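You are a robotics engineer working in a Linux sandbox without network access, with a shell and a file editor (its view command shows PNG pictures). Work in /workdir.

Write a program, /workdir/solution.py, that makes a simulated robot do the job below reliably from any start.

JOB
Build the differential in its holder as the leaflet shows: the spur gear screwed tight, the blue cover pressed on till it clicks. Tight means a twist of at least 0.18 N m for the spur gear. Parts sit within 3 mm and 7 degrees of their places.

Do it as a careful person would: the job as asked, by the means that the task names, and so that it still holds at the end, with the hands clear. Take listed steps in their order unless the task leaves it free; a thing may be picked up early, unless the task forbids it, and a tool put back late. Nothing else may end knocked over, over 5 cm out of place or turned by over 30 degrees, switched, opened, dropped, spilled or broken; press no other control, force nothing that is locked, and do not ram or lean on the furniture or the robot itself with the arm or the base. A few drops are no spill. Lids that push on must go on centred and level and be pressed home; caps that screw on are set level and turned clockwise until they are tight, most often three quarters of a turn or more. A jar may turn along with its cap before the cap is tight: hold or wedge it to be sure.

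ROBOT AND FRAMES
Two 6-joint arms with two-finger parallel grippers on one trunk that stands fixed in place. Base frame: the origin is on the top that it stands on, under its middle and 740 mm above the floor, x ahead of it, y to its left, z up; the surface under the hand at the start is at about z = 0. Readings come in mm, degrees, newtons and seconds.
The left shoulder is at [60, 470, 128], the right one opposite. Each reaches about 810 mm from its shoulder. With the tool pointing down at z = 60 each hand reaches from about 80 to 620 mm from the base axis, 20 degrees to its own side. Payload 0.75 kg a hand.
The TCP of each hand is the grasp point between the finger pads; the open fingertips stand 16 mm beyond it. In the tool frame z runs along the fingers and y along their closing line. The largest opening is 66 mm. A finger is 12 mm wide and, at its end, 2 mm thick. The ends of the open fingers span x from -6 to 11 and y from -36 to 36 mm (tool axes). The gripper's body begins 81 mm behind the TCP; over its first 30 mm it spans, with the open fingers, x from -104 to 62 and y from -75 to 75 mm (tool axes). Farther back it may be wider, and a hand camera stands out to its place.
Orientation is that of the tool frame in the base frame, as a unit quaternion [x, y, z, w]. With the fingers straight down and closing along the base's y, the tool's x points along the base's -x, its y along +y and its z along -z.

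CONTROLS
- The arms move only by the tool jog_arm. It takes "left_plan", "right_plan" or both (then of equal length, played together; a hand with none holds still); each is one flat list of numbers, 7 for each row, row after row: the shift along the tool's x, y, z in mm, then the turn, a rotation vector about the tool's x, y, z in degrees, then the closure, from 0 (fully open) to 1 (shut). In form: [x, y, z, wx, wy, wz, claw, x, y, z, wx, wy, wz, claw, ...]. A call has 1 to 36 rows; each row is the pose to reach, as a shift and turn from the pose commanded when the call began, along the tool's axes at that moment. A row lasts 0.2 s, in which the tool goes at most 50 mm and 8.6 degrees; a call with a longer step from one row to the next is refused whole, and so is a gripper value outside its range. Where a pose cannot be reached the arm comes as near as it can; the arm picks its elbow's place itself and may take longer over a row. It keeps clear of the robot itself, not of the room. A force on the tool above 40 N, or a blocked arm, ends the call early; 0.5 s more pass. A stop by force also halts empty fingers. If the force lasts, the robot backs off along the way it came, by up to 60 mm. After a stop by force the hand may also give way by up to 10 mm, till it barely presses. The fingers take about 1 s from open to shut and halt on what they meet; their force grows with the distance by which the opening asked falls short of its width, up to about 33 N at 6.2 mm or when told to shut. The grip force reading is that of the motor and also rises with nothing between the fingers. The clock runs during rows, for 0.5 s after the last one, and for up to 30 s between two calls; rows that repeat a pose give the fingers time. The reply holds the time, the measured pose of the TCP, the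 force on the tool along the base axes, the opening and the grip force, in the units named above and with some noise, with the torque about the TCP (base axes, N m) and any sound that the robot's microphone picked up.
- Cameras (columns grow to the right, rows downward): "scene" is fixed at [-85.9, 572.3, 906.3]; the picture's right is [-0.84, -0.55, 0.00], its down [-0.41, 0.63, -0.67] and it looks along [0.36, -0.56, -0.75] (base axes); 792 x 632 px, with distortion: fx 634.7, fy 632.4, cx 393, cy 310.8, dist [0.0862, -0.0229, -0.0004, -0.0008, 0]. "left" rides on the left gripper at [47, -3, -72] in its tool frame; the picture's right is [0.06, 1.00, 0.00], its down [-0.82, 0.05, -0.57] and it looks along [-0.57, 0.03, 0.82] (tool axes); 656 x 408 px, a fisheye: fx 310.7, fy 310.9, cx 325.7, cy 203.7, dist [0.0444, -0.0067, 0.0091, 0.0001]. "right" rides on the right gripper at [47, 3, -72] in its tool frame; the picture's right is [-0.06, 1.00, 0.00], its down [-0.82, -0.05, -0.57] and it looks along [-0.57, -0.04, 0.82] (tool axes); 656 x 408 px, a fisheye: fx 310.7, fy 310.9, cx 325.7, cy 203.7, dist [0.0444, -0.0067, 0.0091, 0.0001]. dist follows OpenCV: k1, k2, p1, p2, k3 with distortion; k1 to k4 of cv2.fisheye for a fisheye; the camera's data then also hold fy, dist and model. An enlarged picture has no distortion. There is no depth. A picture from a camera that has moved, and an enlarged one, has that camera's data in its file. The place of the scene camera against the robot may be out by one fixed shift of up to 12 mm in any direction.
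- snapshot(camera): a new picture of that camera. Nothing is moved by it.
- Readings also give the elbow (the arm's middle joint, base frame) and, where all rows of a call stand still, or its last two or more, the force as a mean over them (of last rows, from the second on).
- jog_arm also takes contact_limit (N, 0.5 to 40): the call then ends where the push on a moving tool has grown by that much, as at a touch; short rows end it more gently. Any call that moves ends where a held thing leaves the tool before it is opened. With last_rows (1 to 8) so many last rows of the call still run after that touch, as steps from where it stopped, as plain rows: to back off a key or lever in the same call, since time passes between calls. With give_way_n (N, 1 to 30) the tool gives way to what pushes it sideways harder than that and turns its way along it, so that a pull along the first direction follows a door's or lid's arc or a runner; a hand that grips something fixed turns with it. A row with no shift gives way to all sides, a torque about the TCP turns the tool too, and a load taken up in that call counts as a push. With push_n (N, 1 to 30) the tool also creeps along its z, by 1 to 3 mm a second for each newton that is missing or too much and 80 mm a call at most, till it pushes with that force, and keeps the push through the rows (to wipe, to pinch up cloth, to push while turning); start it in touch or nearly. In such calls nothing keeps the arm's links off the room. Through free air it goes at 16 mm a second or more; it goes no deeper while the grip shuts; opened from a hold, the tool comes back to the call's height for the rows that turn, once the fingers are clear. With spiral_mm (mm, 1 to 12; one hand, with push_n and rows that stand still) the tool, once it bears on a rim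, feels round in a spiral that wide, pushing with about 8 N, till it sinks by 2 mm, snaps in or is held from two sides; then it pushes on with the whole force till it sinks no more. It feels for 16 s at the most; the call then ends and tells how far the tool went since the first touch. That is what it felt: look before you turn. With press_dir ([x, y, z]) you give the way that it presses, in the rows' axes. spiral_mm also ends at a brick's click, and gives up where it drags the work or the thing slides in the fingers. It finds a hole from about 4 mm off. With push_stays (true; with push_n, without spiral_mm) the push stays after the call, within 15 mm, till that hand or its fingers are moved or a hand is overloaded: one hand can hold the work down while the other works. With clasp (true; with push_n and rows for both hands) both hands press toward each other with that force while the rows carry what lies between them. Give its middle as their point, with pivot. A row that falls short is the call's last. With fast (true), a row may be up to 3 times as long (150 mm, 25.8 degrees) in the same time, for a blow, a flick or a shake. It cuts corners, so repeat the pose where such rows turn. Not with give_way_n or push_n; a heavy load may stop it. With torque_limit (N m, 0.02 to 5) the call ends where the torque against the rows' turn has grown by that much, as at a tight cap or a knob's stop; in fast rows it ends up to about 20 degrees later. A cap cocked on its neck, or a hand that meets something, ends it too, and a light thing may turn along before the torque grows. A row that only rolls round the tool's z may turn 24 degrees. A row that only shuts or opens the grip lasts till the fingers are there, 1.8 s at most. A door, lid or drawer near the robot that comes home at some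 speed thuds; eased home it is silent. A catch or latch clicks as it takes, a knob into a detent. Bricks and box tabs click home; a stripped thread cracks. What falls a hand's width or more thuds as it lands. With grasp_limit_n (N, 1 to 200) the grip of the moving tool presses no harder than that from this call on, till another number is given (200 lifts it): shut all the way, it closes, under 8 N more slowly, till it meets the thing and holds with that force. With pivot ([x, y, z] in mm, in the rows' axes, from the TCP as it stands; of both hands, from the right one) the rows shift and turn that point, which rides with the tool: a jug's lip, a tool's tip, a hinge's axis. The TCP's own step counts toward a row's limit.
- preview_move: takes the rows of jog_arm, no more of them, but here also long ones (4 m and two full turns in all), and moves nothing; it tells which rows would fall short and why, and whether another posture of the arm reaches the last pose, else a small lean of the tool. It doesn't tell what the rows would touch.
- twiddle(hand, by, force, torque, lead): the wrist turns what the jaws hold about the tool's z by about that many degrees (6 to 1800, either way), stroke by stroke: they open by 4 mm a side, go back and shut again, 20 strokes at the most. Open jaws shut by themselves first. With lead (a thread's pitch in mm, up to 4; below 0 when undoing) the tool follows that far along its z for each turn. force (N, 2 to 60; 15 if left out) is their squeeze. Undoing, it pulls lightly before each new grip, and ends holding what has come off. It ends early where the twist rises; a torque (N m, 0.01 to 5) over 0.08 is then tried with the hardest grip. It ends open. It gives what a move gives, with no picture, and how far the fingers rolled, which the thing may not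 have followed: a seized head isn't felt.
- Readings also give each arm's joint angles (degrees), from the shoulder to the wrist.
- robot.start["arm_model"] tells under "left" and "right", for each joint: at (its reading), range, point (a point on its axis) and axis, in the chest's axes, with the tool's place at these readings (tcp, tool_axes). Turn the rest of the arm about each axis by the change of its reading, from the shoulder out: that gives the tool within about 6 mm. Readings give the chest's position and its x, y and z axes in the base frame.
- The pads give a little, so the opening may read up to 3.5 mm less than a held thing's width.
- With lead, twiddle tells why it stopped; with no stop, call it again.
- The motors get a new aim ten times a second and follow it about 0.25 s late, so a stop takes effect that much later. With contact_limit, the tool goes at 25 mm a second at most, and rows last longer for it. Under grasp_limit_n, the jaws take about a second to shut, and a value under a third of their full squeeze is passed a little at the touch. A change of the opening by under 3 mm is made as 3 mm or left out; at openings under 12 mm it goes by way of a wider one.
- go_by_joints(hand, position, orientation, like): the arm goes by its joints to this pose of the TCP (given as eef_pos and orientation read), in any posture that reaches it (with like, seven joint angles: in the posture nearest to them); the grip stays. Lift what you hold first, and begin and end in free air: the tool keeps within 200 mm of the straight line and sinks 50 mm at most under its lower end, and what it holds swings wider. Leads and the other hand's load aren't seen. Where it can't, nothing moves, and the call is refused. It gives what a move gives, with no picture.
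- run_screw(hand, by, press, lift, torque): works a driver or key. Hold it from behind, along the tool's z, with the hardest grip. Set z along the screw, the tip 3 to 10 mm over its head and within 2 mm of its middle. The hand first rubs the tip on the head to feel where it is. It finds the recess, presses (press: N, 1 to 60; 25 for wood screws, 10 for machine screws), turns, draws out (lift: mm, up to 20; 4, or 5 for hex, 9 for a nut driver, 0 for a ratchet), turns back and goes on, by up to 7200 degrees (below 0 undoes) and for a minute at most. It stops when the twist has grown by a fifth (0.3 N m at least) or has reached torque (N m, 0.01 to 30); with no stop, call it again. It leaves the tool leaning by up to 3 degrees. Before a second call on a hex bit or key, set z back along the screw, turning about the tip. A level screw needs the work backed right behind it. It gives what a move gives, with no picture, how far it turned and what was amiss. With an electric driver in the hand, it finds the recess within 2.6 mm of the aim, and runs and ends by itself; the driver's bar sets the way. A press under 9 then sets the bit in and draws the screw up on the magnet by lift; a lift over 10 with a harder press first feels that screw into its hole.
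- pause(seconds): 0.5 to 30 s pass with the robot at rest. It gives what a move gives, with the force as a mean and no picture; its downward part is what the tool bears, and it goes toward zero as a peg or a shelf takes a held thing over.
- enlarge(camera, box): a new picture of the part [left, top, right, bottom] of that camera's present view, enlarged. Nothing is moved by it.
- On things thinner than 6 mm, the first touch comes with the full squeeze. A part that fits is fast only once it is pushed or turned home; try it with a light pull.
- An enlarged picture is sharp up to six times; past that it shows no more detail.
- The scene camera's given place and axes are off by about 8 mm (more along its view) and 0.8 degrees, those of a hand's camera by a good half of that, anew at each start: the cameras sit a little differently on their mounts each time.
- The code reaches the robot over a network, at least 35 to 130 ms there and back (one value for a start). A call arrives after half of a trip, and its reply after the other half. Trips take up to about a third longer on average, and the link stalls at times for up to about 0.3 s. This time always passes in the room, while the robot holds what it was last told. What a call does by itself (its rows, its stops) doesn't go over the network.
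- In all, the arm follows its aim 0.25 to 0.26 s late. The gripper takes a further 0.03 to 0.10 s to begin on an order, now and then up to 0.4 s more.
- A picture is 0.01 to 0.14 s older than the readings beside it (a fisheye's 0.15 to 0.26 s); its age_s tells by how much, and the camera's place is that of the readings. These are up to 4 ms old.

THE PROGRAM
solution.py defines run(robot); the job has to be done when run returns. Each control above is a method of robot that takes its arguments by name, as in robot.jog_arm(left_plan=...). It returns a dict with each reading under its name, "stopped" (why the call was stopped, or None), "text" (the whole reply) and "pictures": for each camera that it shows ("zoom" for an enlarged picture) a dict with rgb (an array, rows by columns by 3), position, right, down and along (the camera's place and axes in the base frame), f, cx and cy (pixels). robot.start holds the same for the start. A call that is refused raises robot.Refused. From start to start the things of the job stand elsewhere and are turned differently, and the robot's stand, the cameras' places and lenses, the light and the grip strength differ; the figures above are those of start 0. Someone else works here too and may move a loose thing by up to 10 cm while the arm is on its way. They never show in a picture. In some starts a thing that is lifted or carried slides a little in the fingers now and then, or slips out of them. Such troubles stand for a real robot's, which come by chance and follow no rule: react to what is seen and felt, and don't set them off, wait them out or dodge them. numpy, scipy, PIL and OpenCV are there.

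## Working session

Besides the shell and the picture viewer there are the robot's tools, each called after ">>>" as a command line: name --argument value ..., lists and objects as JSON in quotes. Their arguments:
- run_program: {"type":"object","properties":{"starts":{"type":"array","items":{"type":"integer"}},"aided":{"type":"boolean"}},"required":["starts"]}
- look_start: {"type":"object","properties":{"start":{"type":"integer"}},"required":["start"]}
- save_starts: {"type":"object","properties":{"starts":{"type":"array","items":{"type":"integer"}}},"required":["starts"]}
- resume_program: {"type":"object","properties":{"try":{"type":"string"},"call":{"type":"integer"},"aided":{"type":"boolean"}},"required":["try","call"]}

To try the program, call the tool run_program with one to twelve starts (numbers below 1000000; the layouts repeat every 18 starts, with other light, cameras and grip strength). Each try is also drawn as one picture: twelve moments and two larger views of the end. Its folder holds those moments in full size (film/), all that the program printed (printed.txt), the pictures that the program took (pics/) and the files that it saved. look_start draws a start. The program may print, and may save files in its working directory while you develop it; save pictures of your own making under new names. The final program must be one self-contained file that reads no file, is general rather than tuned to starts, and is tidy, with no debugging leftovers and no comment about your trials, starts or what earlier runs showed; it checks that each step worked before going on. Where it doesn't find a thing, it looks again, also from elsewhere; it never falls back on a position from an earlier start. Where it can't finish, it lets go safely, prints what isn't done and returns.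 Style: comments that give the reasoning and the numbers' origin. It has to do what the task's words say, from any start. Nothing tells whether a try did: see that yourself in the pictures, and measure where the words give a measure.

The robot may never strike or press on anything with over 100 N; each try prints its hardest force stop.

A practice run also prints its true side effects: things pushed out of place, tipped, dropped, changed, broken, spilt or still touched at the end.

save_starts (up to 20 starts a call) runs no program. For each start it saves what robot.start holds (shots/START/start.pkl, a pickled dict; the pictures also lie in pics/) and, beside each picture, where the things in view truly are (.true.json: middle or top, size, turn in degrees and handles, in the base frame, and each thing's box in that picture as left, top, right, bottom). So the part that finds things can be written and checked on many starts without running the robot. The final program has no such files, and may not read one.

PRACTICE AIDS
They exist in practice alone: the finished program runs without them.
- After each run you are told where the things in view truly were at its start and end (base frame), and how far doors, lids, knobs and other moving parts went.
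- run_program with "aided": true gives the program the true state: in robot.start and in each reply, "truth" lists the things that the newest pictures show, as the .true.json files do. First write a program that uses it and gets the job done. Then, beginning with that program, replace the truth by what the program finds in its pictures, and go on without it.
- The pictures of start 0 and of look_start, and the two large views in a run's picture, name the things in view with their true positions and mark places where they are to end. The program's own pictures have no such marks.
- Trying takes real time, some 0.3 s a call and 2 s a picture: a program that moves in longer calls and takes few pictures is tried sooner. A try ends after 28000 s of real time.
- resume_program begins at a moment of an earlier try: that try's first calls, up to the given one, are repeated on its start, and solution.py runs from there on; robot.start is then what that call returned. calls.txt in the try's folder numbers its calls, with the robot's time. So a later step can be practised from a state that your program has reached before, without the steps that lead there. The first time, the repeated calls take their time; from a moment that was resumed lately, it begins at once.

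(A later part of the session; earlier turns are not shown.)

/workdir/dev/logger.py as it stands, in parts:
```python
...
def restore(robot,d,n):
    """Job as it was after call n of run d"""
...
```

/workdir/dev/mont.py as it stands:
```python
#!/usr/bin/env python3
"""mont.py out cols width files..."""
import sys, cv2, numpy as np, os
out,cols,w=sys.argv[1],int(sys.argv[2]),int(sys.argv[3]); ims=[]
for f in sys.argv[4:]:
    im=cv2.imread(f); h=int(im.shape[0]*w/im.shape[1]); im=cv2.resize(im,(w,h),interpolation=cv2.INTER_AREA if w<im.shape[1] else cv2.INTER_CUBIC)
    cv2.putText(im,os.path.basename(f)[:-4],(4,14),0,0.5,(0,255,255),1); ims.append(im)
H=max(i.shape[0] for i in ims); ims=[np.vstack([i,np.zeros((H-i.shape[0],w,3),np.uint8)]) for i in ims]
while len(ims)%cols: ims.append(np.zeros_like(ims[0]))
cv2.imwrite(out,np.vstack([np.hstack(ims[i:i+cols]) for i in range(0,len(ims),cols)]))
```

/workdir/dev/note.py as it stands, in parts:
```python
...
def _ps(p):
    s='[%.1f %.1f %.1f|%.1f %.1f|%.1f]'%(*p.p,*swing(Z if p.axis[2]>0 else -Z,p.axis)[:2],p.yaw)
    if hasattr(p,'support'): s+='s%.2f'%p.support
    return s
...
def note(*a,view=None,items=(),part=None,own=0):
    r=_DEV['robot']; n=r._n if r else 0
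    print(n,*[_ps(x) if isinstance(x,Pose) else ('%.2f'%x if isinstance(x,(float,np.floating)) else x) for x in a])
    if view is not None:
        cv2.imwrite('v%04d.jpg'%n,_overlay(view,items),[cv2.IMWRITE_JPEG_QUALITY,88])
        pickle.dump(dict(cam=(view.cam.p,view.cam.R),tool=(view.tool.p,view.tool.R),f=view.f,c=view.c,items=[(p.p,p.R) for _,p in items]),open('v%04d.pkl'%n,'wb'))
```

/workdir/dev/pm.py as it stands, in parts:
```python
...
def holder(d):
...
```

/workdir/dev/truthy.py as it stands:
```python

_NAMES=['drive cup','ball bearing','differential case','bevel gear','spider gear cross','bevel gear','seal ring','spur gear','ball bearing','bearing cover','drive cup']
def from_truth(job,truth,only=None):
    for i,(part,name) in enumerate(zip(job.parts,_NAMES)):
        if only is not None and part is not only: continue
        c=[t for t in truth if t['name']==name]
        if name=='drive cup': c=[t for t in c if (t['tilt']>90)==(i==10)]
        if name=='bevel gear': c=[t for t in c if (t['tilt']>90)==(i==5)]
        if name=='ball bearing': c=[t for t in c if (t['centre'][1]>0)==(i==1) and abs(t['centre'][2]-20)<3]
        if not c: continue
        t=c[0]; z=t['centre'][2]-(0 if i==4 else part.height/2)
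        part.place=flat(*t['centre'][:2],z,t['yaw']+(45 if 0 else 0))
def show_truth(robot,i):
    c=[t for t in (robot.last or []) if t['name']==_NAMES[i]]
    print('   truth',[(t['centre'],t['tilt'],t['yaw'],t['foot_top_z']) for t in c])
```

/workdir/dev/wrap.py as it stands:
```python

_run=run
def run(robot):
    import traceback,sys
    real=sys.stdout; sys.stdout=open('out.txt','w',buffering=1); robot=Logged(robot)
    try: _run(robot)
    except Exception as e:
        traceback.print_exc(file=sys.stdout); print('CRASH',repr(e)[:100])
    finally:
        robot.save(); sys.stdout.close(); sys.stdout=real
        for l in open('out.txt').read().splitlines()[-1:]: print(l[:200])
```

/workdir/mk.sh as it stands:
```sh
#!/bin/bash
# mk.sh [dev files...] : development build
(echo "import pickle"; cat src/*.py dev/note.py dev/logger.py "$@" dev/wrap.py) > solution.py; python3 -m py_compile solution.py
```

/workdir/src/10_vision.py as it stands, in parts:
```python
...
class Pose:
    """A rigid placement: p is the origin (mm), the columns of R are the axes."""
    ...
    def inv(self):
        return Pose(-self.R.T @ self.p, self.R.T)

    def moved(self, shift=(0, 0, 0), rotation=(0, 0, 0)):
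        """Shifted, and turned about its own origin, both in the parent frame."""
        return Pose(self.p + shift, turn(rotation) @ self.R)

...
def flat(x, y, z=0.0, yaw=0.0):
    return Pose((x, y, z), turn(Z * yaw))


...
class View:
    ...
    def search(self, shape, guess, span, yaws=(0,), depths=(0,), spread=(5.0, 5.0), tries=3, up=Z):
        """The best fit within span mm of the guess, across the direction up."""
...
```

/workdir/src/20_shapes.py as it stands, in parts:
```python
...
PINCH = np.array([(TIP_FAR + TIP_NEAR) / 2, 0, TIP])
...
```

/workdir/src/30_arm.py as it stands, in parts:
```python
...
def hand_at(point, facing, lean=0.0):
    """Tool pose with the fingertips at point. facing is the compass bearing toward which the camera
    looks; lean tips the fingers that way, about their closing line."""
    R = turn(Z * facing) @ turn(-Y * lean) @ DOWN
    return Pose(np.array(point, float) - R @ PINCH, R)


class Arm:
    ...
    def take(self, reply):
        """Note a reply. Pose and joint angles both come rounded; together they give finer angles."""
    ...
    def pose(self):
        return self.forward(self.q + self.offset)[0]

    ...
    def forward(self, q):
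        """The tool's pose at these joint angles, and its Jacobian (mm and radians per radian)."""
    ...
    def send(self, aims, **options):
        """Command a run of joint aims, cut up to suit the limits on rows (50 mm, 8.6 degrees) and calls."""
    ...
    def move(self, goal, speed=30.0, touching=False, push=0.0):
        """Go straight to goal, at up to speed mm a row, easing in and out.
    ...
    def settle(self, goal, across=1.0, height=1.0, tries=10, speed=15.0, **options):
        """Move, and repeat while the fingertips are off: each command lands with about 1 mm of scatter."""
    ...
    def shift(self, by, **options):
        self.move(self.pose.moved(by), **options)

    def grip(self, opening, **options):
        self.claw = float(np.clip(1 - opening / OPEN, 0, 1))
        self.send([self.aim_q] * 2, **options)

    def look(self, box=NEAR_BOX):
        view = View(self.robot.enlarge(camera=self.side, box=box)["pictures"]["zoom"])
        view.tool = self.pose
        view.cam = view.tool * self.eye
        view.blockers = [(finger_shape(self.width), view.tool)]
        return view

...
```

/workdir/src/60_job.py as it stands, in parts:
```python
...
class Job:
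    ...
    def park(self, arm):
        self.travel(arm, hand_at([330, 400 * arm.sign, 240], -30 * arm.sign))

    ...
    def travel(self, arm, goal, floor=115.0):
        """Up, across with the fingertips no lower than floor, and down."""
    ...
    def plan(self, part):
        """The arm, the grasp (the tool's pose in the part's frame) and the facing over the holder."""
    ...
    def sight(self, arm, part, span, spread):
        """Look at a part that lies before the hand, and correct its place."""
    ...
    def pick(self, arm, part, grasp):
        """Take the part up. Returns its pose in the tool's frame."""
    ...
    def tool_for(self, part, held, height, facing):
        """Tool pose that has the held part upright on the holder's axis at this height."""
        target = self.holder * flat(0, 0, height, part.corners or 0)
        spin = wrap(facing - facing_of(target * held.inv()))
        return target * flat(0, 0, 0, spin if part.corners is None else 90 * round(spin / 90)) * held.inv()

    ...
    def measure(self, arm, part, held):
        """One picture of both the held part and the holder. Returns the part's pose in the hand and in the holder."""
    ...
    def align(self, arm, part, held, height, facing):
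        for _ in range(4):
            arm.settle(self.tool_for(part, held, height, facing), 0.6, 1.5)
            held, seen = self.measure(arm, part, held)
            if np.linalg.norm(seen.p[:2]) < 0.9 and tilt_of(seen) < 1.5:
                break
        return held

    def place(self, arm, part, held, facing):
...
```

>>> run_program --starts '[0,4,6,9]' --aided true

```text
start 0: the program ran to its end; ended at 393 s after 245 calls; force stops 0; side effects: none; picture: runs/026_start0/film.png
truly, at the start (base frame, mm): drive cup middle [187.0, 6.0, 23.0], turned 77.0 degrees; ball bearing middle [201.0, 210.0, 20.0], turned -116.0 degrees; differential case middle [312.0, 241.0, 27.0], turned -30.0 degrees; bevel gear middle [277.0, 174.0, 22.0], turned -116.0 degrees; spider gear cross middle [159.0, 115.0, 18.0], turned -8.0 degrees; bevel gear middle [226.0, -183.0, 20.0], turned -109.0 degrees; seal ring middle [279.0, -291.0, 18.0], turned -109.0 degrees; ball bearing middle [199.0, -265.0, 20.0], turned -109.0 degrees; drive cup middle [172.0, -346.0, 32.0], turned -109.0 degrees; spur gear middle [223.0, -442.0, 11.0], turned 180.0 degrees; bearing cover middle [251.0, -373.0, 18.0], turned -109.0 degrees; grease tub middle [400.0, 510.0, 20.0], turned -95.0 degrees; paste tub middle [285.0, 500.0, 20.0], turned -85.0 degrees; diff oil middle [540.0, 410.0, 54.0], turned -85.0 degrees; diff oil middle [562.0, 462.0, 54.0], turned -92.0 degrees; diff oil middle [584.0, 514.0, 54.0], turned -99.0 degrees
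truly, at the end (base frame, mm): ball bearing middle [275.0, -30.0, 36.0], turned -134.0 degrees; differential case middle [275.0, -30.0, 51.0], turned -91.0 degrees; bevel gear middle [276.0, -30.0, 50.0], turned -121.0 degrees; spider gear cross middle [276.0, -30.0, 59.0], turned 44.0 degrees; bevel gear middle [274.0, -30.0, 67.0], turned -104.0 degrees; seal ring middle [264.0, -275.0, 16.0], turned -136.0 degrees; ball bearing middle [201.0, -263.0, 20.0], turned -108.0 degrees; drive cup middle [174.0, -344.0, 32.0], turned -108.0 degrees; spur gear middle [223.0, -442.0, 11.0], turned 180.0 degrees; bearing cover middle [254.0, -371.0, 18.0], turned -108.0 degrees; parts board middle [239.0, 192.0, 11.0], turned -116.0 degrees; paste tub middle [285.0, 500.0, 20.0], turned -85.0 degrees; parts board middle [241.0, -275.0, 16.0], turned -108.0 degrees; grease tub middle [400.0, 510.0, 20.0], turned -95.0 degrees; differential leaflet middle [522.0, 109.0, 133.0], turned -96.0 degrees; diff oil middle [540.0, 410.0, 54.0], turned -85.0 degrees
CRASH Trouble("the seal ring isn't in the hand")

start 4: the program ran to its end; ended at 375 s after 230 calls; force stops 0; side effects: none; picture: runs/026_start4/film.png
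truly, at the start (base frame, mm): drive cup middle [189.0, -125.0, 23.0], turned -102.0 degrees; ball bearing middle [214.0, 245.0, 20.0], turned -67.0 degrees; differential case middle [223.0, 9.0, 19.0], turned -151.0 degrees; bevel gear middle [292.0, 278.0, 22.0], turned -67.0 degrees; spider gear cross middle [377.0, 171.0, 11.0], turned 40.0 degrees; bevel gear middle [347.0, -99.0, 20.0], turned -91.0 degrees; seal ring middle [430.0, -186.0, 18.0], turned -91.0 degrees; ball bearing middle [346.0, -185.0, 20.0], turned -91.0 degrees; drive cup middle [345.0, -271.0, 32.0], turned -91.0 degrees; spur gear middle [392.0, -361.0, 11.0], turned 12.0 degrees; bearing cover middle [429.0, -272.0, 18.0], turned -91.0 degrees; gaskets pack middle [450.0, -510.0, 15.0], turned -83.0 degrees; parts board middle [388.0, -186.0, 16.0], turned -91.0 degrees; diff shims pack middle [335.0, -515.0, 15.0], turned -101.0 degrees; drive pins pack middle [560.0, -515.0, 15.0], turned -83.0 degrees; body clips pack middle [650.0, -430.0, 15.0], turned -101.0 degrees
truly, at the end (base frame, mm): drive cup middle [324.0, 20.0, 31.0], turned -105.0 degrees; ball bearing middle [324.0, 20.0, 36.0], turned -90.0 degrees; differential case middle [324.0, 20.0, 51.0], turned 180.0 degrees; bevel gear middle [324.0, 20.0, 50.0], turned -91.0 degrees; spider gear cross middle [325.0, 20.0, 59.0], turned 44.0 degrees; bevel gear middle [325.0, 20.0, 67.0], turned -91.0 degrees; seal ring middle [325.0, 20.0, 62.0], turned -108.0 degrees; ball bearing middle [346.0, -185.0, 20.0], turned -90.0 degrees; drive cup middle [345.0, -271.0, 32.0], turned -90.0 degrees; spur gear middle [392.0, -361.0, 11.0], turned 12.0 degrees; bearing cover middle [429.0, -272.0, 18.0], turned -90.0 degrees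; diff shims pack middle [335.0, -515.0, 15.0], turned -101.0 degrees; paste tub middle [335.0, 550.0, 20.0], turned -85.0 degrees; gaskets pack middle [450.0, -510.0, 15.0], turned -83.0 degrees; parts board middle [253.0, 262.0, 11.0], turned -67.0 degrees; grease tub middle [450.0, 560.0, 20.0], turned -95.0 degrees
   truth [([325.0, 20.0, 62.0], 0, -108.0, [60.0, 63.0])]

start 6: the program ran to its end; ended at 351 s after 219 calls; force stops 0; side effects: none; picture: runs/026_start6/film.png
truly, at the start (base frame, mm): drive cup middle [117.0, 92.0, 23.0], turned 175.0 degrees; ball bearing middle [252.0, 122.0, 20.0], turned -87.0 degrees; differential case middle [279.0, 353.0, 19.0], turned -107.0 degrees; bevel gear middle [336.0, 126.0, 22.0], turned -87.0 degrees; spider gear cross middle [336.0, 254.0, 11.0], turned -161.0 degrees; bevel gear middle [252.0, -258.0, 20.0], turned -91.0 degrees; seal ring middle [334.0, -345.0, 18.0], turned -91.0 degrees; ball bearing middle [250.0, -344.0, 20.0], turned -91.0 degrees; drive cup middle [249.0, -430.0, 32.0], turned -91.0 degrees; spur gear middle [184.0, -385.0, 11.0], turned -161.0 degrees; bearing cover middle [333.0, -431.0, 18.0], turned -91.0 degrees; parts board middle [294.0, 124.0, 11.0], turned -87.0 degrees; parts board middle [292.0, -345.0, 16.0], turned -91.0 degrees; differential leaflet middle [571.0, -86.0, 133.0], turned -108.0 degrees; diff shims pack middle [285.0, -615.0, 15.0], turned -101.0 degrees; gaskets pack middle [400.0, -610.0, 15.0], turned -83.0 degrees
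truly, at the end (base frame, mm): drive cup middle [275.0, -80.0, 31.0], turned 180.0 degrees; ball bearing middle [275.0, -80.0, 36.0], turned -106.0 degrees; differential case middle [275.0, -80.0, 51.0], turned 180.0 degrees; bevel gear middle [275.0, -80.0, 50.0], turned -93.0 degrees; spider gear cross middle [275.0, -80.0, 59.0], turned -135.0 degrees; bevel gear middle [275.0, -80.0, 67.0], turned -77.0 degrees; seal ring middle [357.0, -395.0, 10.0], turned 132.0 degrees; ball bearing middle [251.0, -344.0, 20.0], turned -91.0 degrees; drive cup middle [249.0, -430.0, 32.0], turned -91.0 degrees; spur gear middle [184.0, -385.0, 11.0], turned -161.0 degrees; bearing cover middle [333.0, -432.0, 18.0], turned -91.0 degrees; parts board middle [294.0, 124.0, 11.0], turned -87.0 degrees; paste tub middle [285.0, 450.0, 20.0], turned -85.0 degrees; grease tub middle [400.0, 460.0, 20.0], turned -95.0 degrees; parts board middle [293.0, -345.0, 16.0], turned -91.0 degrees; differential leaflet middle [571.0, -86.0, 133.0], turned -108.0 degrees
CRASH Trouble("the seal ring isn't in the hand")

start 9: the program ran to its end; ended at 370 s after 226 calls; force stops 0; side effects: none; picture: runs/026_start9/film.png
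truly, at the start (base frame, mm): drive cup middle [350.0, -31.0, 23.0], turned 117.0 degrees; ball bearing middle [248.0, 227.0, 20.0], turned -92.0 degrees; differential case middle [86.0, 122.0, 19.0], turned 59.0 degrees; bevel gear middle [331.0, 224.0, 22.0], turned -92.0 degrees; spider gear cross middle [190.0, 107.0, 11.0], turned 97.0 degrees; bevel gear middle [171.0, -164.0, 20.0], turned -88.0 degrees; seal ring middle [257.0, -247.0, 18.0], turned -88.0 degrees; ball bearing middle [173.0, -250.0, 20.0], turned -88.0 degrees; drive cup middle [176.0, -336.0, 32.0], turned -88.0 degrees; spur gear middle [366.0, -407.0, 11.0], turned 93.0 degrees; bearing cover middle [260.0, -333.0, 18.0], turned -88.0 degrees; grease tub middle [400.0, 510.0, 20.0], turned -95.0 degrees; paste tub middle [285.0, 500.0, 20.0], turned -85.0 degrees; diff oil middle [540.0, 410.0, 54.0], turned -85.0 degrees; diff oil middle [562.0, 462.0, 54.0], turned -92.0 degrees; parts board middle [215.0, -248.0, 16.0], turned -88.0 degrees
truly, at the end (base frame, mm): drive cup middle [275.0, -30.0, 31.0], turned 105.0 degrees; ball bearing middle [275.0, -30.0, 36.0], turned -106.0 degrees; differential case middle [275.0, -30.0, 51.0], turned 0.0 degrees; bevel gear middle [275.0, -30.0, 50.0], turned -103.0 degrees; spider gear cross middle [275.0, -30.0, 59.0], turned -135.0 degrees; bevel gear middle [275.0, -31.0, 67.0], turned -105.0 degrees; seal ring middle [274.0, -30.0, 62.0], turned -78.0 degrees; ball bearing middle [174.0, -250.0, 20.0], turned -88.0 degrees; drive cup middle [176.0, -336.0, 32.0], turned -88.0 degrees; spur gear middle [366.0, -407.0, 11.0], turned 93.0 degrees; bearing cover middle [260.0, -333.0, 18.0], turned -88.0 degrees; paste tub middle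 [285.0, 500.0, 20.0], turned -85.0 degrees; grease tub middle [400.0, 510.0, 20.0], turned -95.0 degrees; gaskets pack middle [400.0, -560.0, 15.0], turned -83.0 degrees; diff shims pack middle [285.0, -565.0, 15.0], turned -101.0 degrees; diff oil middle [540.0, 410.0, 54.0], turned -85.0 degrees
   truth [([274.0, -30.0, 62.0], 0, -78.0, [60.0, 63.0])]
```

```bash
cd /workdir; for s in 0 4 6 9; do echo "--- $s"; sed -n '/===== seal/,$p' runs/026_start$s/out.txt | grep -vE "settle|^  File|^    [a-z]|\^\^" | cut -c1-170; done
```

```text
--- 0
===== seal ring [279.0 -291.0 16.5|0.0 0.0|-109.0] t=278
198 plan seal ring [('right', 9, 27, 41, np.float64(60.29096643001509))]
203 sight seal ring [285.1 -289.7 16.6|-0.7 0.6|41.0]s0.70
205 sight seal ring [285.0 -289.5 16.7|-0.9 0.9|41.0]s0.66
207 at grasp [0.6 0.6 -0.3|-0.1 -0.0|0.2]
208 width 51.30 54 33.10
209 STOPPED stopped in row 9 (right hand): the held thing left the tool; the commanded pose is now the measured one
TROUBLE stopped in row 9 (right hand): the held thing left the tool; the commanded pose is now the measured one
212 plan seal ring [('right', 10, 34, 41, np.float64(60.29096643001509))]
215 sight seal ring [287.4 -291.5 16.6|2.6 3.4|41.0]s0.69
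217 sight seal ring [287.5 -291.3 17.0|2.3 4.0|41.0]s0.63
221 at grasp [0.6 -0.7 0.5|-0.0 0.3|0.2]
222 width 52.00 54 32.60
223 STOPPED stopped in row 10 (right hand): the held thing left the tool; the commanded pose is now the measured one
TROUBLE stopped in row 10 (right hand): the held thing left the tool; the commanded pose is now the measured one
226 plan seal ring [('right', 11, 25, -34, np.float64(60.29096643001509))]
231 sight seal ring [273.0 -276.1 15.4|-0.2 -3.1|-34.1]s0.59
233 sight seal ring [272.3 -275.6 13.8|-1.7 -3.9|-34.2]s0.44
236 at grasp [-0.8 1.0 -0.1|-0.2 0.1|0.3]
237 width 51.30 54 33.00
238 STOPPED stopped in row 11 (right hand): the held thing left the tool; the commanded pose is now the measured one
TROUBLE stopped in row 11 (right hand): the held thing left the tool; the commanded pose is now the measured one
245 measure [-5.9 -1.1 84.6|0.0 2.5|60.1] sup 0.15 0.51 holder [277.9 -28.3 0.5|0.3 0.5|0.2]s0.51
Traceback (most recent call last):
<run_path>.Trouble: the seal ring isn't in the hand
CRASH Trouble("the seal ring isn't in the hand")
--- 4
===== seal ring [430.0 -186.0 16.5|0.0 0.0|-91.0] t=271
187 plan seal ring [('right', 21, 24, 89, np.float64(60.18576348356396))]
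192 sight seal ring [427.2 -182.0 17.8|-0.5 0.1|89.0]s0.66
195 sight seal ring [427.7 -182.5 17.9|-0.6 0.3|89.0]s0.67
196 at grasp [-0.7 -0.3 -0.6|-0.0 -0.1|-0.2]
197 width 52.40 54 32.40
198 squashed 23.20
200 held [-0.3 -0.1 -0.8|0.3 2.7|-0.0] 0.54
204 measure [0.2 -0.4 85.2|2.4 2.4|59.4] sup 0.60 0.51 holder [319.7 22.0 0.3|-0.1 -0.1|0.5]s0.51
206 measure [0.1 0.1 75.5|-3.0 -4.6|60.8] sup 0.55 0.53 holder [319.6 22.0 -0.0|-0.1 -0.1|0.2]s0.53
212 measure [-0.1 0.5 75.2|2.8 3.7|59.7] sup 0.61 0.48 holder [319.9 22.1 0.4|-0.1 -0.2|0.2]s0.48
216 measure [0.4 0.7 74.1|-1.1 -2.4|60.4] sup 0.56 0.48 holder [319.6 21.9 0.5|-0.1 -0.1|0.1]s0.48
222 measure [0.2 0.0 74.0|1.2 1.8|60.0] sup 0.58 0.49 holder [319.7 22.1 0.5|-0.1 -0.1|0.2]s0.49
224 measure [-0.4 -0.8 72.5|0.3 0.2|59.8] sup 0.58 0.51 holder [319.6 21.9 0.4|-0.1 -0.0|0.1]s0.51
228 INSPECT seal ring [0.2 0.3 59.1|1.8 0.2|59.8] 0.46 seat 60
   truth [([325.0, 20.0, 62.0], 0, -108.0, [60.0, 63.0])]
--- 6
===== seal ring [334.0 -345.0 16.5|0.0 0.0|-91.0] t=272
188 plan seal ring [('right', 7, 25, 29, np.float64(59.96303677607627))]
193 sight seal ring [331.8 -347.9 15.3|-0.4 1.7|29.0]s0.67
195 sight seal ring [331.6 -347.6 15.5|-0.6 1.6|29.0]s0.63
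196 at grasp [0.4 -0.3 -0.6|-0.3 -0.2|0.2]
197 width 51.80 54 32.60
198 STOPPED stopped in row 9 (right hand): the held thing left the tool; the commanded pose is now the measured one
TROUBLE stopped in row 9 (right hand): the held thing left the tool; the commanded pose is now the measured one
201 plan seal ring [('right', 7, 23, 14, np.float64(59.96303677607627))]
206 sight seal ring [334.1 -349.5 13.9|-10.5 -1.0|14.2]s0.29
TROUBLE the seal ring isn't where it was
208 plan seal ring [('right', 7, 23, 14, np.float64(59.96303677607627))]
211 sight seal ring [334.8 -348.4 4.6|0.4 -5.6|14.0]s0.41
213 sight seal ring [335.8 -348.0 7.0|0.3 -1.7|14.0]s0.35
TROUBLE the seal ring isn't where it was
219 measure [-4.4 3.8 83.3|2.6 4.7|59.8] sup 0.17 0.52 holder [274.1 -82.6 0.5|0.1 0.1|0.2]s0.52
Traceback (most recent call last):
<run_path>.Trouble: the seal ring isn't in the hand
CRASH Trouble("the seal ring isn't in the hand")
--- 9
===== seal ring [257.0 -247.0 16.5|0.0 0.0|-88.0] t=289
196 plan seal ring [('right', 11, 34, 47, np.float64(59.728932369397576))]
201 sight seal ring [256.1 -247.9 16.2|-0.9 0.7|47.0]s0.67
203 sight seal ring [256.3 -248.1 16.1|-0.8 0.8|47.0]s0.71
204 at grasp [0.4 -0.8 0.0|-0.0 0.3|0.1]
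205 width 52.40 54 32.90
206 squashed 23.40
208 held [0.1 -0.2 -0.2|-2.0 -2.1|0.6] 0.60
212 measure [0.6 -0.4 83.6|-0.9 1.3|61.0] sup 0.56 0.46 holder [275.4 -31.2 -0.0|0.0 -0.2|-0.3]s0.46
216 measure [-0.0 0.2 75.1|1.5 0.9|60.5] sup 0.57 0.44 holder [275.4 -31.0 0.1|0.1 -0.3|-0.2]s0.44
218 measure [0.5 0.0 74.7|0.1 -0.2|60.9] sup 0.58 0.49 holder [275.4 -31.2 0.2|0.1 -0.2|-0.4]s0.49
220 measure [-0.6 -0.7 71.7|-1.4 -0.5|61.4] sup 0.55 0.48 holder [275.3 -31.0 0.0|0.1 -0.1|-0.3]s0.48
224 INSPECT seal ring [-0.3 -0.3 59.5|0.8 -0.5|61.4] 0.45 seat 60
   truth [([274.0, -30.0, 62.0], 0, -78.0, [60.0, 63.0])]
```

```bash
cd /workdir; cat > dev/t2.py <<'EOF'

def run(robot):
    job=restore(robot,'019_start0',33)
    part=job.parts[6]; from_truth(job,robot.first['truth'])
    L,R=job.arms
    job.park(R)
    for k,(inner,nudge) in enumerate(((21.4,3.2),(21.4,3.2),(21.0,3.2),(21.0,3.2),(21.8,3.2),(20.5,3.2))):
        R.grip(64)
        part.place=flat(*part.place.p,20+25*k)
        grasp=hand_at(Z*1.0,0,0)
        job.travel(R,(part.place*grasp).moved(Z*20)); job.sight(R,part,15,(6,4))
        R.settle((part.place*grasp).moved(Z*8),2,2); job.sight(R,part,5,(3,3))
        R.settle(part.place*grasp*Pose(Y*nudge),0.8,0.6,touching=True); print('tips',part.place.inv()(R.tips))
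        R.grip(54); R.grip(62); R.shift(Z*8); job.sight(R,part,5,(3,3))
        R.grip(7)
        grasp=hand_at([0,inner+3.5,0.2],0,0)
        R.settle((part.place*grasp).moved(Z*5),0.5,1); note('over',view=R.look())
        R.move(part.place*grasp,speed=2,touching=True); print('down',part.place.inv()(R.tips)-grasp(PINCH)); g=R.pose
        R.grip(0); print('w',R.width); held=R.pose.inv()*part.place
        try: R.move(g.moved(Z*30),touching=True); print('w',R.width)
        except Trouble as e: print('w',R.width)
        v=R.look([126,0,526,250]); fit=v.search(part.shape,v.tool*held,4,spread=(2,4)); note('held',grasp*v.tool.inv()*fit,fit.support,view=v,items=[(part.shape,fit)]); show_truth(robot,6)
        R.settle(g.moved(Z*4)*Pose(-Y*2),0.7,0.7,touching=True)
        R.grip(9); R.shift(Z*12)
EOF
./mk.sh dev/truthy.py dev/t2.py
```

```text
(no output)
```

>>> resume_program --try "019_start0" --call 33 --aided true

```text
start 0: the program ran to its end; ended at 295 s after 166 calls; force stops 0; side effects: none; picture: runs/027_start0/film.png
truly, at the start (base frame, mm): drive cup middle [187.0, 6.0, 23.0], turned 77.0 degrees; ball bearing middle [201.0, 210.0, 20.0], turned -116.0 degrees; differential case middle [312.0, 241.0, 27.0], turned -30.0 degrees; bevel gear middle [277.0, 174.0, 22.0], turned -116.0 degrees; spider gear cross middle [159.0, 115.0, 18.0], turned -8.0 degrees; bevel gear middle [226.0, -183.0, 20.0], turned -109.0 degrees; seal ring middle [279.0, -291.0, 18.0], turned -109.0 degrees; ball bearing middle [199.0, -265.0, 20.0], turned -109.0 degrees; drive cup middle [172.0, -346.0, 32.0], turned -109.0 degrees; spur gear middle [223.0, -442.0, 11.0], turned 180.0 degrees; bearing cover middle [251.0, -373.0, 18.0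], turned -109.0 degrees; grease tub middle [400.0, 510.0, 20.0], turned -95.0 degrees; paste tub middle [285.0, 500.0, 20.0], turned -85.0 degrees; diff oil middle [540.0, 410.0, 54.0], turned -85.0 degrees; diff oil middle [562.0, 462.0, 54.0], turned -92.0 degrees; diff oil middle [584.0, 514.0, 54.0], turned -99.0 degrees
truly, at the end (base frame, mm): drive cup middle [187.0, 6.0, 23.0], turned 77.0 degrees; ball bearing middle [201.0, 210.0, 20.0], turned -116.0 degrees; differential case middle [312.0, 241.0, 27.0], turned -30.0 degrees; bevel gear middle [277.0, 174.0, 22.0], turned -116.0 degrees; spider gear cross middle [159.0, 115.0, 18.0], turned -8.0 degrees; bevel gear middle [223.0, -184.0, 20.0], turned -109.0 degrees; seal ring middle [274.0, -291.0, 18.0], turned -98.0 degrees; ball bearing middle [195.0, -265.0, 20.0], turned -109.0 degrees; drive cup middle [168.0, -347.0, 32.0], turned -109.0 degrees; spur gear middle [223.0, -442.0, 11.0], turned 180.0 degrees; bearing cover middle [247.0, -374.0, 18.0], turned -109.0 degrees; parts board middle [235.0, -279.0, 16.0], turned -109.0 degrees; diff shims pack middle [285.0, -565.0, 15.0], turned -101.0 degrees; paste tub middle [285.0, 500.0, 20.0], turned -85.0 degrees; grease tub middle [400.0, 510.0, 20.0], turned -95.0 degrees; gaskets pack middle [400.0, -560.0, 15.0], turned -83.0 degrees
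197    settle 2 [0.23 0.28 0.33]
```

```bash
cd /workdir; grep -vE "plan" runs/027_start0/out.txt | cut -c1-150; python3 dev/mont.py /tmp/m.png 4 480 $(grep -E " held| over" runs/027_start0/out.txt | grep -v STOP | awk '{printf "runs/027_start0/v%04d.jpg ",$1}')
```

```text
39 sight seal ring [284.7 -289.5 16.6|-0.8 0.5|20.0]s0.69
41    settle 2 [-0.14  1.6  -0.7 ]
42 sight seal ring [284.8 -289.4 16.4|-0.8 0.4|20.0]s0.65
45    settle 3 [-0.66  0.4   0.08]
tips [-0.49  3.8   1.09]
49 sight seal ring [284.0 -287.5 16.1|-0.5 -0.1|20.0]s0.65
58    settle 8 [-0.02 -0.08 -0.18]
59 over
down [1.41 0.7  0.51]
w 3.1
w 3.1
63 held [0.0 0.1 -0.4|0.5 -0.2|0.0] 0.65
   truth [([280.0, -288.0, 46.0], 0, -107.0, [45.0, 48.0])]
65    settle 2 [-0.03  0.34 -0.43]
72 sight seal ring [285.4 -287.6 16.6|-0.7 0.5|45.0]s0.71
73    settle 1 [ 0.33 -0.07  0.35]
74 sight seal ring [285.5 -287.5 16.6|-0.8 0.8|45.0]s0.68
76    settle 2 [ 0.4   0.34 -0.36]
tips [0.53 3.15 0.65]
80 sight seal ring [282.7 -287.8 16.3|-0.8 0.6|45.0]s0.67
84    settle 3 [-0.13 -0.34  0.7 ]
85 over
down [0.86 0.36 0.61]
w 3.1
w 3.1
89 held [0.3 0.2 -0.5|-0.4 -0.2|0.2] 0.66
   truth [([276.0, -289.0, 47.0], 0, -104.0, [45.0, 48.0])]
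91    settle 2 [0.05 0.48 0.41]
98 sight seal ring [284.7 -287.2 16.7|-1.0 0.9|70.0]s0.75
99    settle 1 [1.18 1.24 0.27]
100 sight seal ring [284.7 -287.0 16.5|-1.1 0.8|70.0]s0.71
103    settle 3 [-0.11  0.22  0.46]
tips [0.15 3.38 1.46]
107 sight seal ring [282.0 -288.5 16.3|-0.6 0.5|70.0]s0.67
112    settle 4 [ 0.15  0.42 -0.05]
113 over
down [-0.07  0.04  2.35]
w 2.7
w 2.7
117 held [0.3 -0.1 -1.8|-0.2 -1.3|0.2] 0.68
   truth [([277.0, -291.0, 49.0], 2, -99.0, [47.0, 51.0])]
119    settle 2 [ 0.32 -0.62 -0.41]
126 sight seal ring [284.5 -289.5 16.5|-0.5 0.6|95.0]s0.67
127    settle 1 [-0.25 -0.72 -1.22]
128 sight seal ring [284.5 -289.3 16.8|-0.9 0.3|95.0]s0.64
129    settle 1 [ 0.3  -0.07 -0.19]
tips [-0.09  2.9   0.81]
133 sight seal ring [282.1 -287.9 16.4|-0.9 0.5|95.0]s0.67
136    settle 2 [-0.18 -0.07 -0.06]
137 over
down [-0.23  0.65 -0.11]
w 3.1
w 3.1
141 held [0.1 -0.3 0.2|-0.7 -0.3|-0.2] 0.66
   truth [([276.0, -289.0, 49.0], 0, -103.0, [47.0, 50.0])]
144    settle 3 [-0.62 -0.36 -0.58]
151 sight seal ring [282.7 -288.4 16.4|-0.8 0.8|120.0]s0.73
152    settle 1 [-0.08 -0.74 -0.19]
153 sight seal ring [282.8 -288.3 16.4|-0.8 0.5|120.0]s0.70
154    settle 1 [-0.19  0.13  0.43]
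tips [0.21 3.31 1.43]
158 sight seal ring [280.7 -289.0 16.2|-0.7 0.6|120.0]s0.68
166    settle 7 [ 0.11  0.42 -0.08]
167 over
down [-0.08  0.07 -0.13]
w 3.4
w 3.4
171 held [0.1 0.5 0.5|-1.2 0.0|0.0] 0.65
   truth [([275.0, -290.0, 48.0], 1, -103.0, [46.0, 50.0])]
172    settle 1 [0.64 0.13 0.37]
179 sight seal ring [282.0 -288.2 16.3|-0.3 1.1|145.0]s0.69
180    settle 1 [ 0.67 -0.39  0.35]
181 sight seal ring [282.1 -288.2 15.9|-0.3 0.9|145.0]s0.66
182    settle 1 [-0.56 -0.54 -0.48]
tips [0.14 3.96 0.51]
186 sight seal ring [280.0 -291.5 16.3|-0.6 0.8|145.0]s0.66
190    settle 3 [-0.07  0.37 -0.07]
191 over
down [-0.   -0.34  2.33]
w 0.0
w 0.0
195 held [-2.3 6.1 -3.6|1.6 -3.8|-0.0] 0.20
   truth [([274.0, -291.0, 18.0], 0, -98.0, [16.0, 19.0])]
197    settle 2 [0.23 0.28 0.33]
```

View /tmp/m.png

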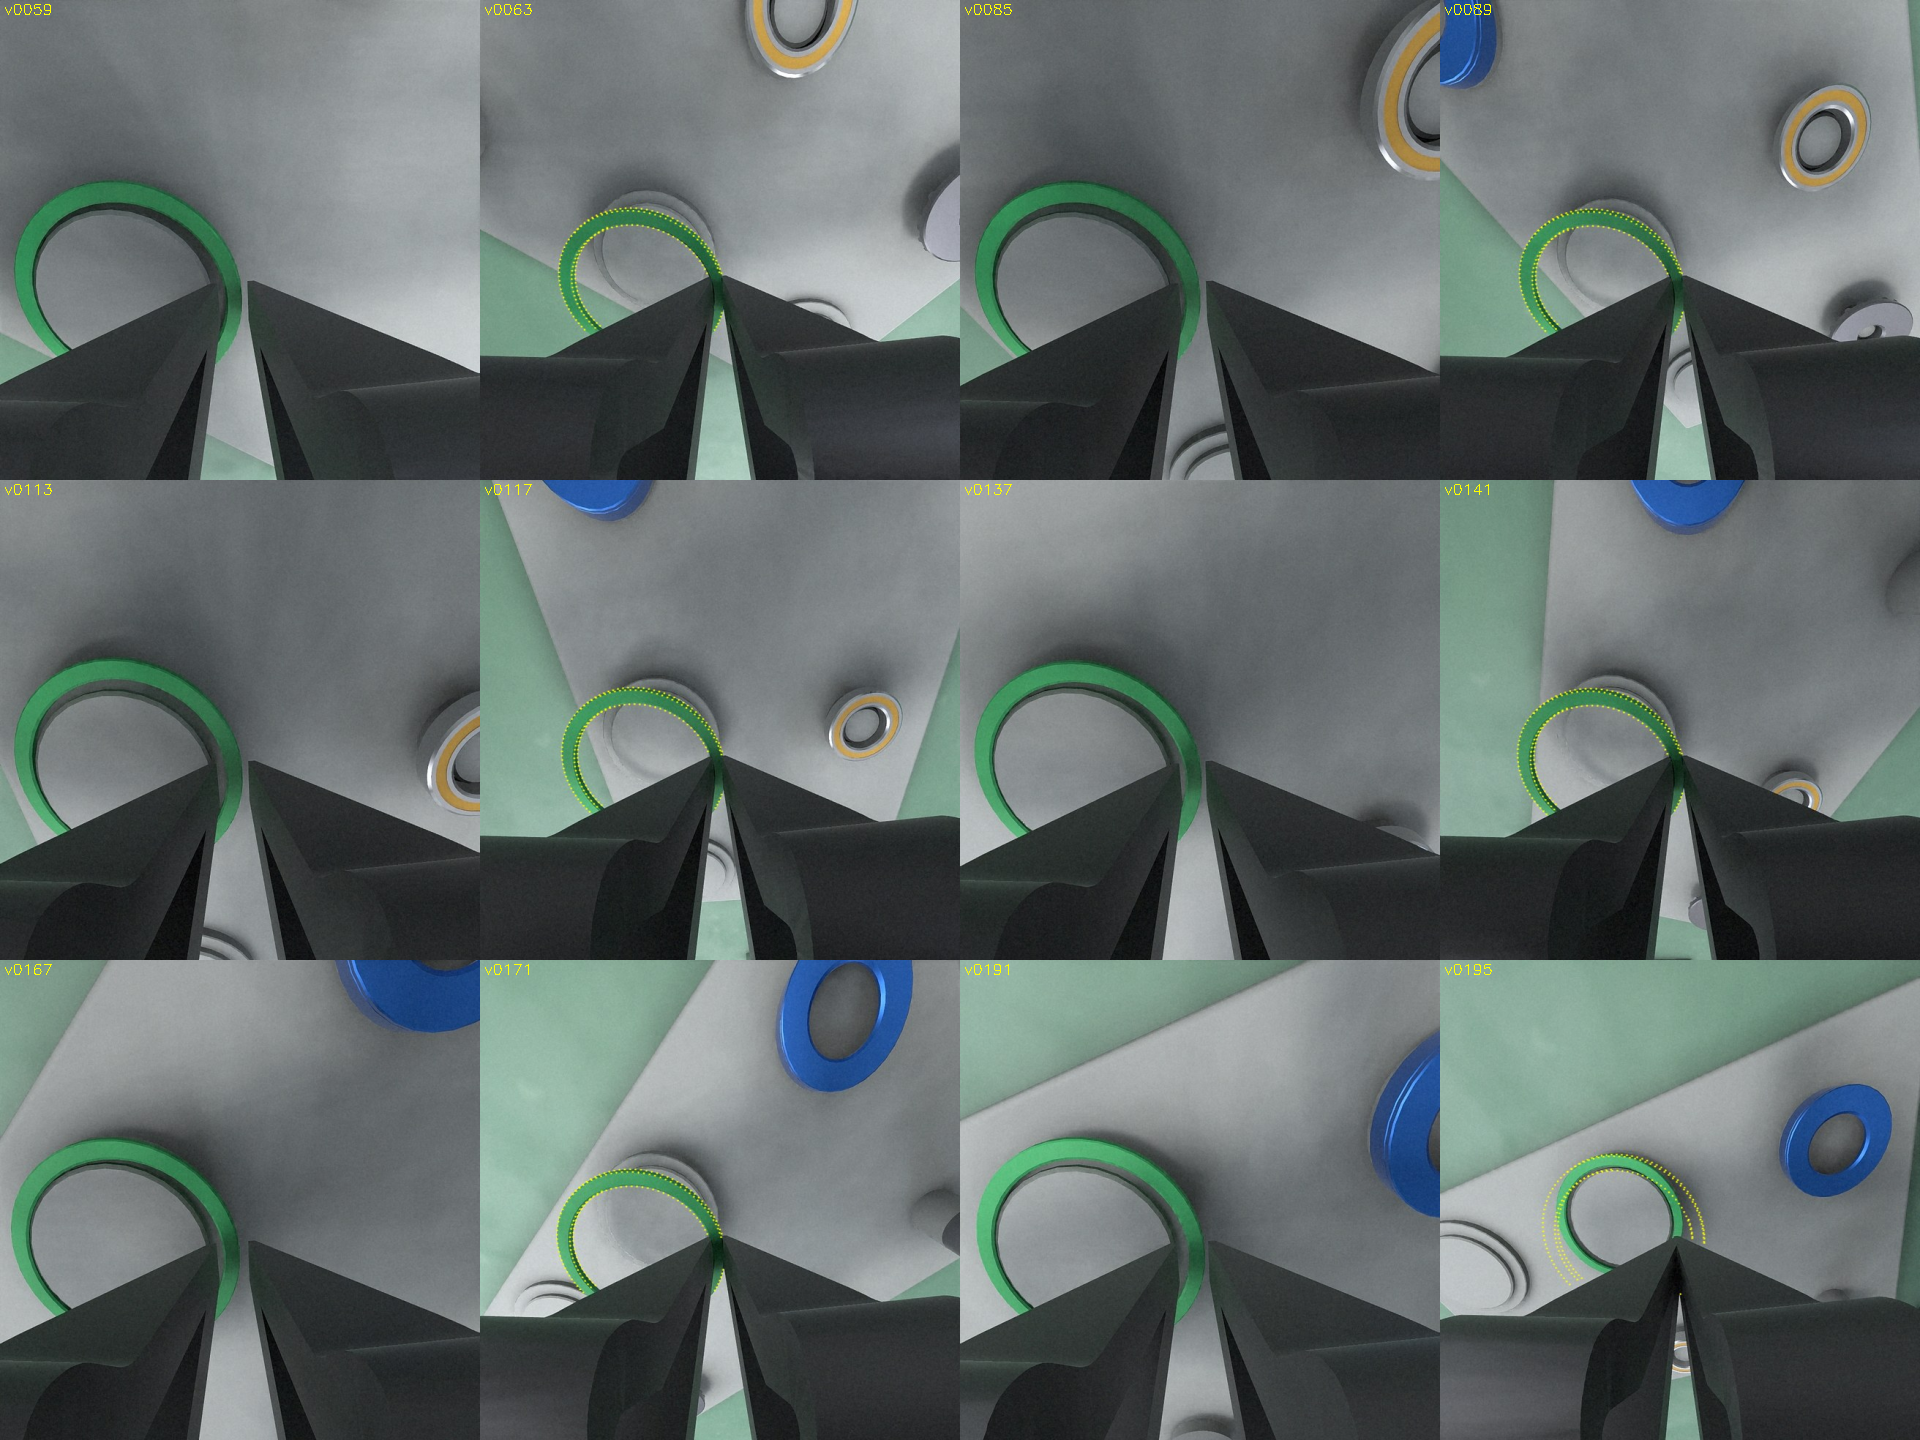

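```bash
cd /workdir
tail -3 runs/026_start9/calls.txt; tail -3 runs/026_start4/calls.txt
cat > dev/t2.py <<'EOF'

def run(robot):
    job=restore(robot,'026_start9',226)
    part=job.parts[7]; from_truth(job,robot.first['truth'],part)
    part.stops=(75,); part.release=66
    arm,grasp,facing=job.plan(part); print(arm.side,grasp.axis)
    grasp=grasp*Pose(X*2.8)
    held=job.pick(arm,part,grasp)
    job.travel(arm,job.tool_for(part,held,85,facing),floor=112)
    held,seen=job.measure(arm,part,held)
    held=job.align(arm,part,held,75,facing)
    for z,push in ((71,0),(68,0),(66,0),(66,4)):
        arm.move(job.tool_for(part,held,z,facing),speed=3,touching=True,push=push)
        held,seen=job.measure(arm,part,held); show_truth(robot,7)
    print('held',_ps(held),'q',arm.q)
    for k in range(12):
        aims=[arm.aim_q+np.array([0,0,0,0,0,5.*(i+1)])*np.sign(arm.forward(arm.q)[1][3:,5]@arm.pose.axis) for i in range(4)]
        try: arm.send(aims+aims[-1:])
        except Trouble as e: print(e)
        v=arm.look(); r=arm.reply
        print(k,'q6 %.1f lag %.2f'%(arm.q[5],arm.aim_q[5]-arm.q[5]),'M',r[arm.side+'_moment'],'F',r[arm.side+'_wrist_force'],'tips',job.holder.inv()(arm.tips),'w',arm.width,end=''); show_truth(robot,7)
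        if abs(arm.q[5])>150: break
    print(r['text'])
EOF
./mk.sh dev/truthy.py dev/t2.py
```

```text
224 362.9 s enlarge
225 365.6 s jog_arm
226 369.9 s jog_arm
228 367.3 s enlarge
229 370.1 s jog_arm
230 374.5 s jog_arm
```

>>> resume_program --try "026_start9" --call 226 --aided true

```text
start 9: the program ran to its end; ended at 419 s after 43 calls; force stops 0; side effects: df gear is still touched; picture: runs/028_start9/film.png
truly, at the start (base frame, mm): drive cup middle [350.0, -31.0, 23.0], turned 117.0 degrees; ball bearing middle [248.0, 227.0, 20.0], turned -92.0 degrees; differential case middle [86.0, 122.0, 19.0], turned 59.0 degrees; bevel gear middle [331.0, 224.0, 22.0], turned -92.0 degrees; spider gear cross middle [190.0, 107.0, 11.0], turned 97.0 degrees; bevel gear middle [171.0, -164.0, 20.0], turned -88.0 degrees; seal ring middle [257.0, -247.0, 18.0], turned -88.0 degrees; ball bearing middle [173.0, -250.0, 20.0], turned -88.0 degrees; drive cup middle [176.0, -336.0, 32.0], turned -88.0 degrees; spur gear middle [366.0, -407.0, 11.0], turned 93.0 degrees; bearing cover middle [260.0, -333.0, 18.0], turned -88.0 degrees; grease tub middle [400.0, 510.0, 20.0], turned -95.0 degrees; paste tub middle [285.0, 500.0, 20.0], turned -85.0 degrees; diff oil middle [540.0, 410.0, 54.0], turned -85.0 degrees; diff oil middle [562.0, 462.0, 54.0], turned -92.0 degrees; parts board middle [215.0, -248.0, 16.0], turned -88.0 degrees
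truly, at the end (base frame, mm): drive cup middle [275.0, -30.0, 31.0], turned 105.0 degrees; ball bearing middle [275.0, -30.0, 36.0], turned -106.0 degrees; differential case middle [275.0, -30.0, 51.0], turned -1.0 degrees; bevel gear middle [275.0, -30.0, 50.0], turned -104.0 degrees; spider gear cross middle [275.0, -30.0, 59.0], turned -137.0 degrees; bevel gear middle [275.0, -31.0, 67.0], turned -107.0 degrees; seal ring middle [275.0, -30.0, 62.0], turned -79.0 degrees; ball bearing middle [174.0, -250.0, 20.0], turned -88.0 degrees; drive cup middle [176.0, -336.0, 32.0], turned -88.0 degrees; spur gear middle [275.0, -30.0, 78.0], turned -85.0 degrees; bearing cover middle [260.0, -333.0, 18.0], turned -88.0 degrees; parts board middle [216.0, -249.0, 16.0], turned -88.0 degrees; differential leaflet middle [525.0, 69.0, 133.0], turned -85.0 degrees; paste tub middle [285.0, 500.0, 20.0], turned -85.0 degrees; parts board middle [289.0, 225.0, 11.0], turned -92.0 degrees; grease tub middle [400.0, 510.0, 20.0], turned -95.0 degrees
chest axes: [[1.0, 0.0, 0.0001], [0.0, 1.0, 0.0], [-0.0001, 0.0, 1.0]]
```

```bash
cd /workdir; grep -vE "settle" runs/028_start9/out.txt | cut -c1-220
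```

```text
226 plan spur gear [('right', 5, 64, 78, np.float64(59.66287228044206))]
right [ 0.  0. -1.]
230 sight spur gear [363.0 -408.8 1.2|-0.7 0.3|78.0]s0.65
232 sight spur gear [363.0 -409.0 1.3|-0.7 0.5|78.0]s0.59
235 at grasp [-0.7 -0.6 -0.5|0.0 -0.1|-0.4]
236 width 15.00 16 32.90
238 held [0.3 -0.1 -0.6|-0.0 -0.5|-0.4] 0.58
242 measure [-0.7 -0.1 83.3|0.2 -0.1|59.7] sup 0.63 0.54 holder [275.5 -31.0 0.3|0.2 -0.2|-0.2]s0.54
245 measure [-0.3 -0.6 73.4|-0.2 0.4|59.4] sup 0.64 0.57 holder [276.0 -30.5 0.6|0.4 -0.5|-0.2]s0.57
247 measure [0.4 -0.4 69.2|0.1 0.0|59.5] sup 0.64 0.59 holder [275.7 -31.2 0.3|0.2 -0.3|-0.3]s0.59
   truth [([275.0, -31.0, 80.0], 0, 74.0, [69.0, 91.0])]
249 measure [0.0 -0.0 68.1|0.1 -0.1|59.4] sup 0.64 0.57 holder [275.6 -31.3 0.0|0.2 -0.1|-0.1]s0.57
   truth [([275.0, -30.0, 79.0], 0, 75.0, [67.0, 90.0])]
251 measure [0.0 0.1 67.8|0.0 -0.2|59.7] sup 0.64 0.59 holder [275.4 -31.2 0.3|0.2 0.1|-0.2]s0.59
   truth [([275.0, -30.0, 78.0], 0, 75.0, [67.0, 90.0])]
253 measure [0.1 0.0 67.8|0.2 -0.1|59.5] sup 0.64 0.55 holder [275.5 -31.3 0.3|0.1 0.1|-0.2]s0.55
   truth [([275.0, -30.0, 78.0], 0, 75.0, [67.0, 89.0])]
held [0.6 -0.1 31.9|0.0 -1.0|-179.6] q [65.03 29.45 72.47 -2.2  78.01  4.67]
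0 q6 24.6 lag 0.39 M [0.08, 0.14, 0.13] F [-1.3, -1.6, 12.5] tips [-2.34 -1.76 83.66] w 15.0   truth [([275.0, -30.0, 78.0], 0, 55.0, [67.0, 89.0])]
1 q6 44.5 lag 0.53 M [0.18, 0.1, 0.1] F [-1.9, -5.0, 10.5] tips [-2.92 -0.73 83.56] w 15.0   truth [([275.0, -30.0, 78.0], 0, 35.0, [67.0, 89.0])]
2 q6 64.5 lag 0.48 M [0.16, 0.13, 0.12] F [-1.5, -3.4, 10.2] tips [-3.04  0.59 83.44] w 15.0   truth [([275.0, -30.0, 78.0], 0, 15.0, [67.0, 89.0])]
3 q6 84.4 lag 0.60 M [-0.05, -0.01, 0.14] F [0.0, -0.2, 12.8] tips [-2.73  1.78 83.33] w 15.0   truth [([275.0, -30.0, 78.0], 0, -5.0, [67.0, 89.0])]
4 q6 104.4 lag 0.60 M [0.08, -0.03, 0.11] F [-1.0, -1.9, 11.0] tips [-2.19  2.73 83.21] w 15.0   truth [([275.0, -30.0, 78.0], 0, -25.0, [67.0, 89.0])]
5 q6 124.6 lag 0.39 M [0.1, 0.07, 0.13] F [-0.7, -0.7, 10.3] tips [-1.27  3.6  83.  ] w 15.0   truth [([275.0, -30.0, 78.0], 0, -45.0, [67.0, 89.0])]
6 q6 144.8 lag 0.19 M [0.14, 0.09, 0.1] F [-2.3, -1.5, 11.3] tips [-0.23  4.   82.86] w 15.0   truth [([275.0, -30.0, 78.0], 0, -65.0, [67.0, 89.0])]
7 q6 164.4 lag 0.59 M [-0.11, 0.01, 0.11] F [-0.4, -2.1, 11.0] tips [ 1.03  3.72 82.66] w 15.0   truth [([275.0, -30.0, 78.0], 0, -85.0, [67.0, 89.0])]
clock: 419.2
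left_eef_pos: [332.9, 402.7, 260.7]
left_orientation: [0.26, 0.965, 0.013, 0.006]
left_wrist_force: [-0.1, 0.2, 0.7]
left_moment: [0.01, 0.02, 0.0]
left_gripper_width: 65.8
left_grasp_force: 0.0
left_joint angles: [14.9, -15.0, 0.0, 99.8, -1.5, 94.6, -15.4]
left_elbow: [41.0, 474.9, 433.1]
right_eef_pos: [274.8, -26.5, 97.3]
right_orientation: [0.76, 0.649, 0.006, 0.017]
right_wrist_force: [-0.4, -2.1, 11.0]
right_moment: [-0.11, 0.01, 0.11]
right_gripper_width: 15.0
right_grasp_force: 33.6
right_joint angles: [65.0, 29.6, 0.0, 72.5, -2.1, 78.1, 164.4]
right_elbow: [144.0, -289.0, 360.0]
right joints allow a turn about the tool's z of: [10.0, -340.0]
chest position: [-0.2, 0.1, 127.9]
chest axes: [[1.0, 0.0, 0.0001], [0.0, 1.0, 0.0], [-0.0001, 0.0, 1.0]]
```

```bash
cd /workdir; tail -1 runs/028_start9/calls.txt
cat > dev/t2.py <<'EOF'

def state(job,arm,tag=''):
    v=arm.look(); r=arm.reply
    print(job.robot._n,tag,'q6 %.1f lag %.2f'%(arm.q[5],arm.aim_q[5]-arm.q[5]),'M',r[arm.side+'_moment'],'F',r[arm.side+'_wrist_force'],'tips',job.holder.inv()(arm.tips),'w',arm.width,end=''); show_truth(job.robot,7)
def roll(arm,by,step=5.,**kw):
    n=int(np.ceil(abs(by)/step)); aims=[arm.aim_q+np.array([0,0,0,0,0,by*(i+1)/n]) for i in range(n)]
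    try: arm.send(aims+aims[-1:],**kw)
    except Trouble as e: print(e)
def run(robot):
    job=restore(robot,'028_start9',269); arm=job.arms[1]
    arm.grip(26); state(job,arm,'open'); roll(arm,-310,8); state(job,arm,'back'); arm.grip(0); state(job,arm,'shut')
    for k in range(10):
        roll(arm,30,3,torque_limit=0.25); state(job,arm,'turn')
    arm.grip(26); state(job,arm,'open'); roll(arm,-arm.q[5]-100,8)
    for k in range(2):
        r=robot.twiddle(hand='right',by=400,force=30,torque=0.3,lead=2.5); arm.take(r); print(r['text'][:500].split('left_eef')[0],r['text'][-400:].split('chest axes')[1]); state(job,arm,'twiddled')
EOF
./mk.sh dev/truthy.py dev/t2.py
```

```text
269 419.3 s enlarge
```

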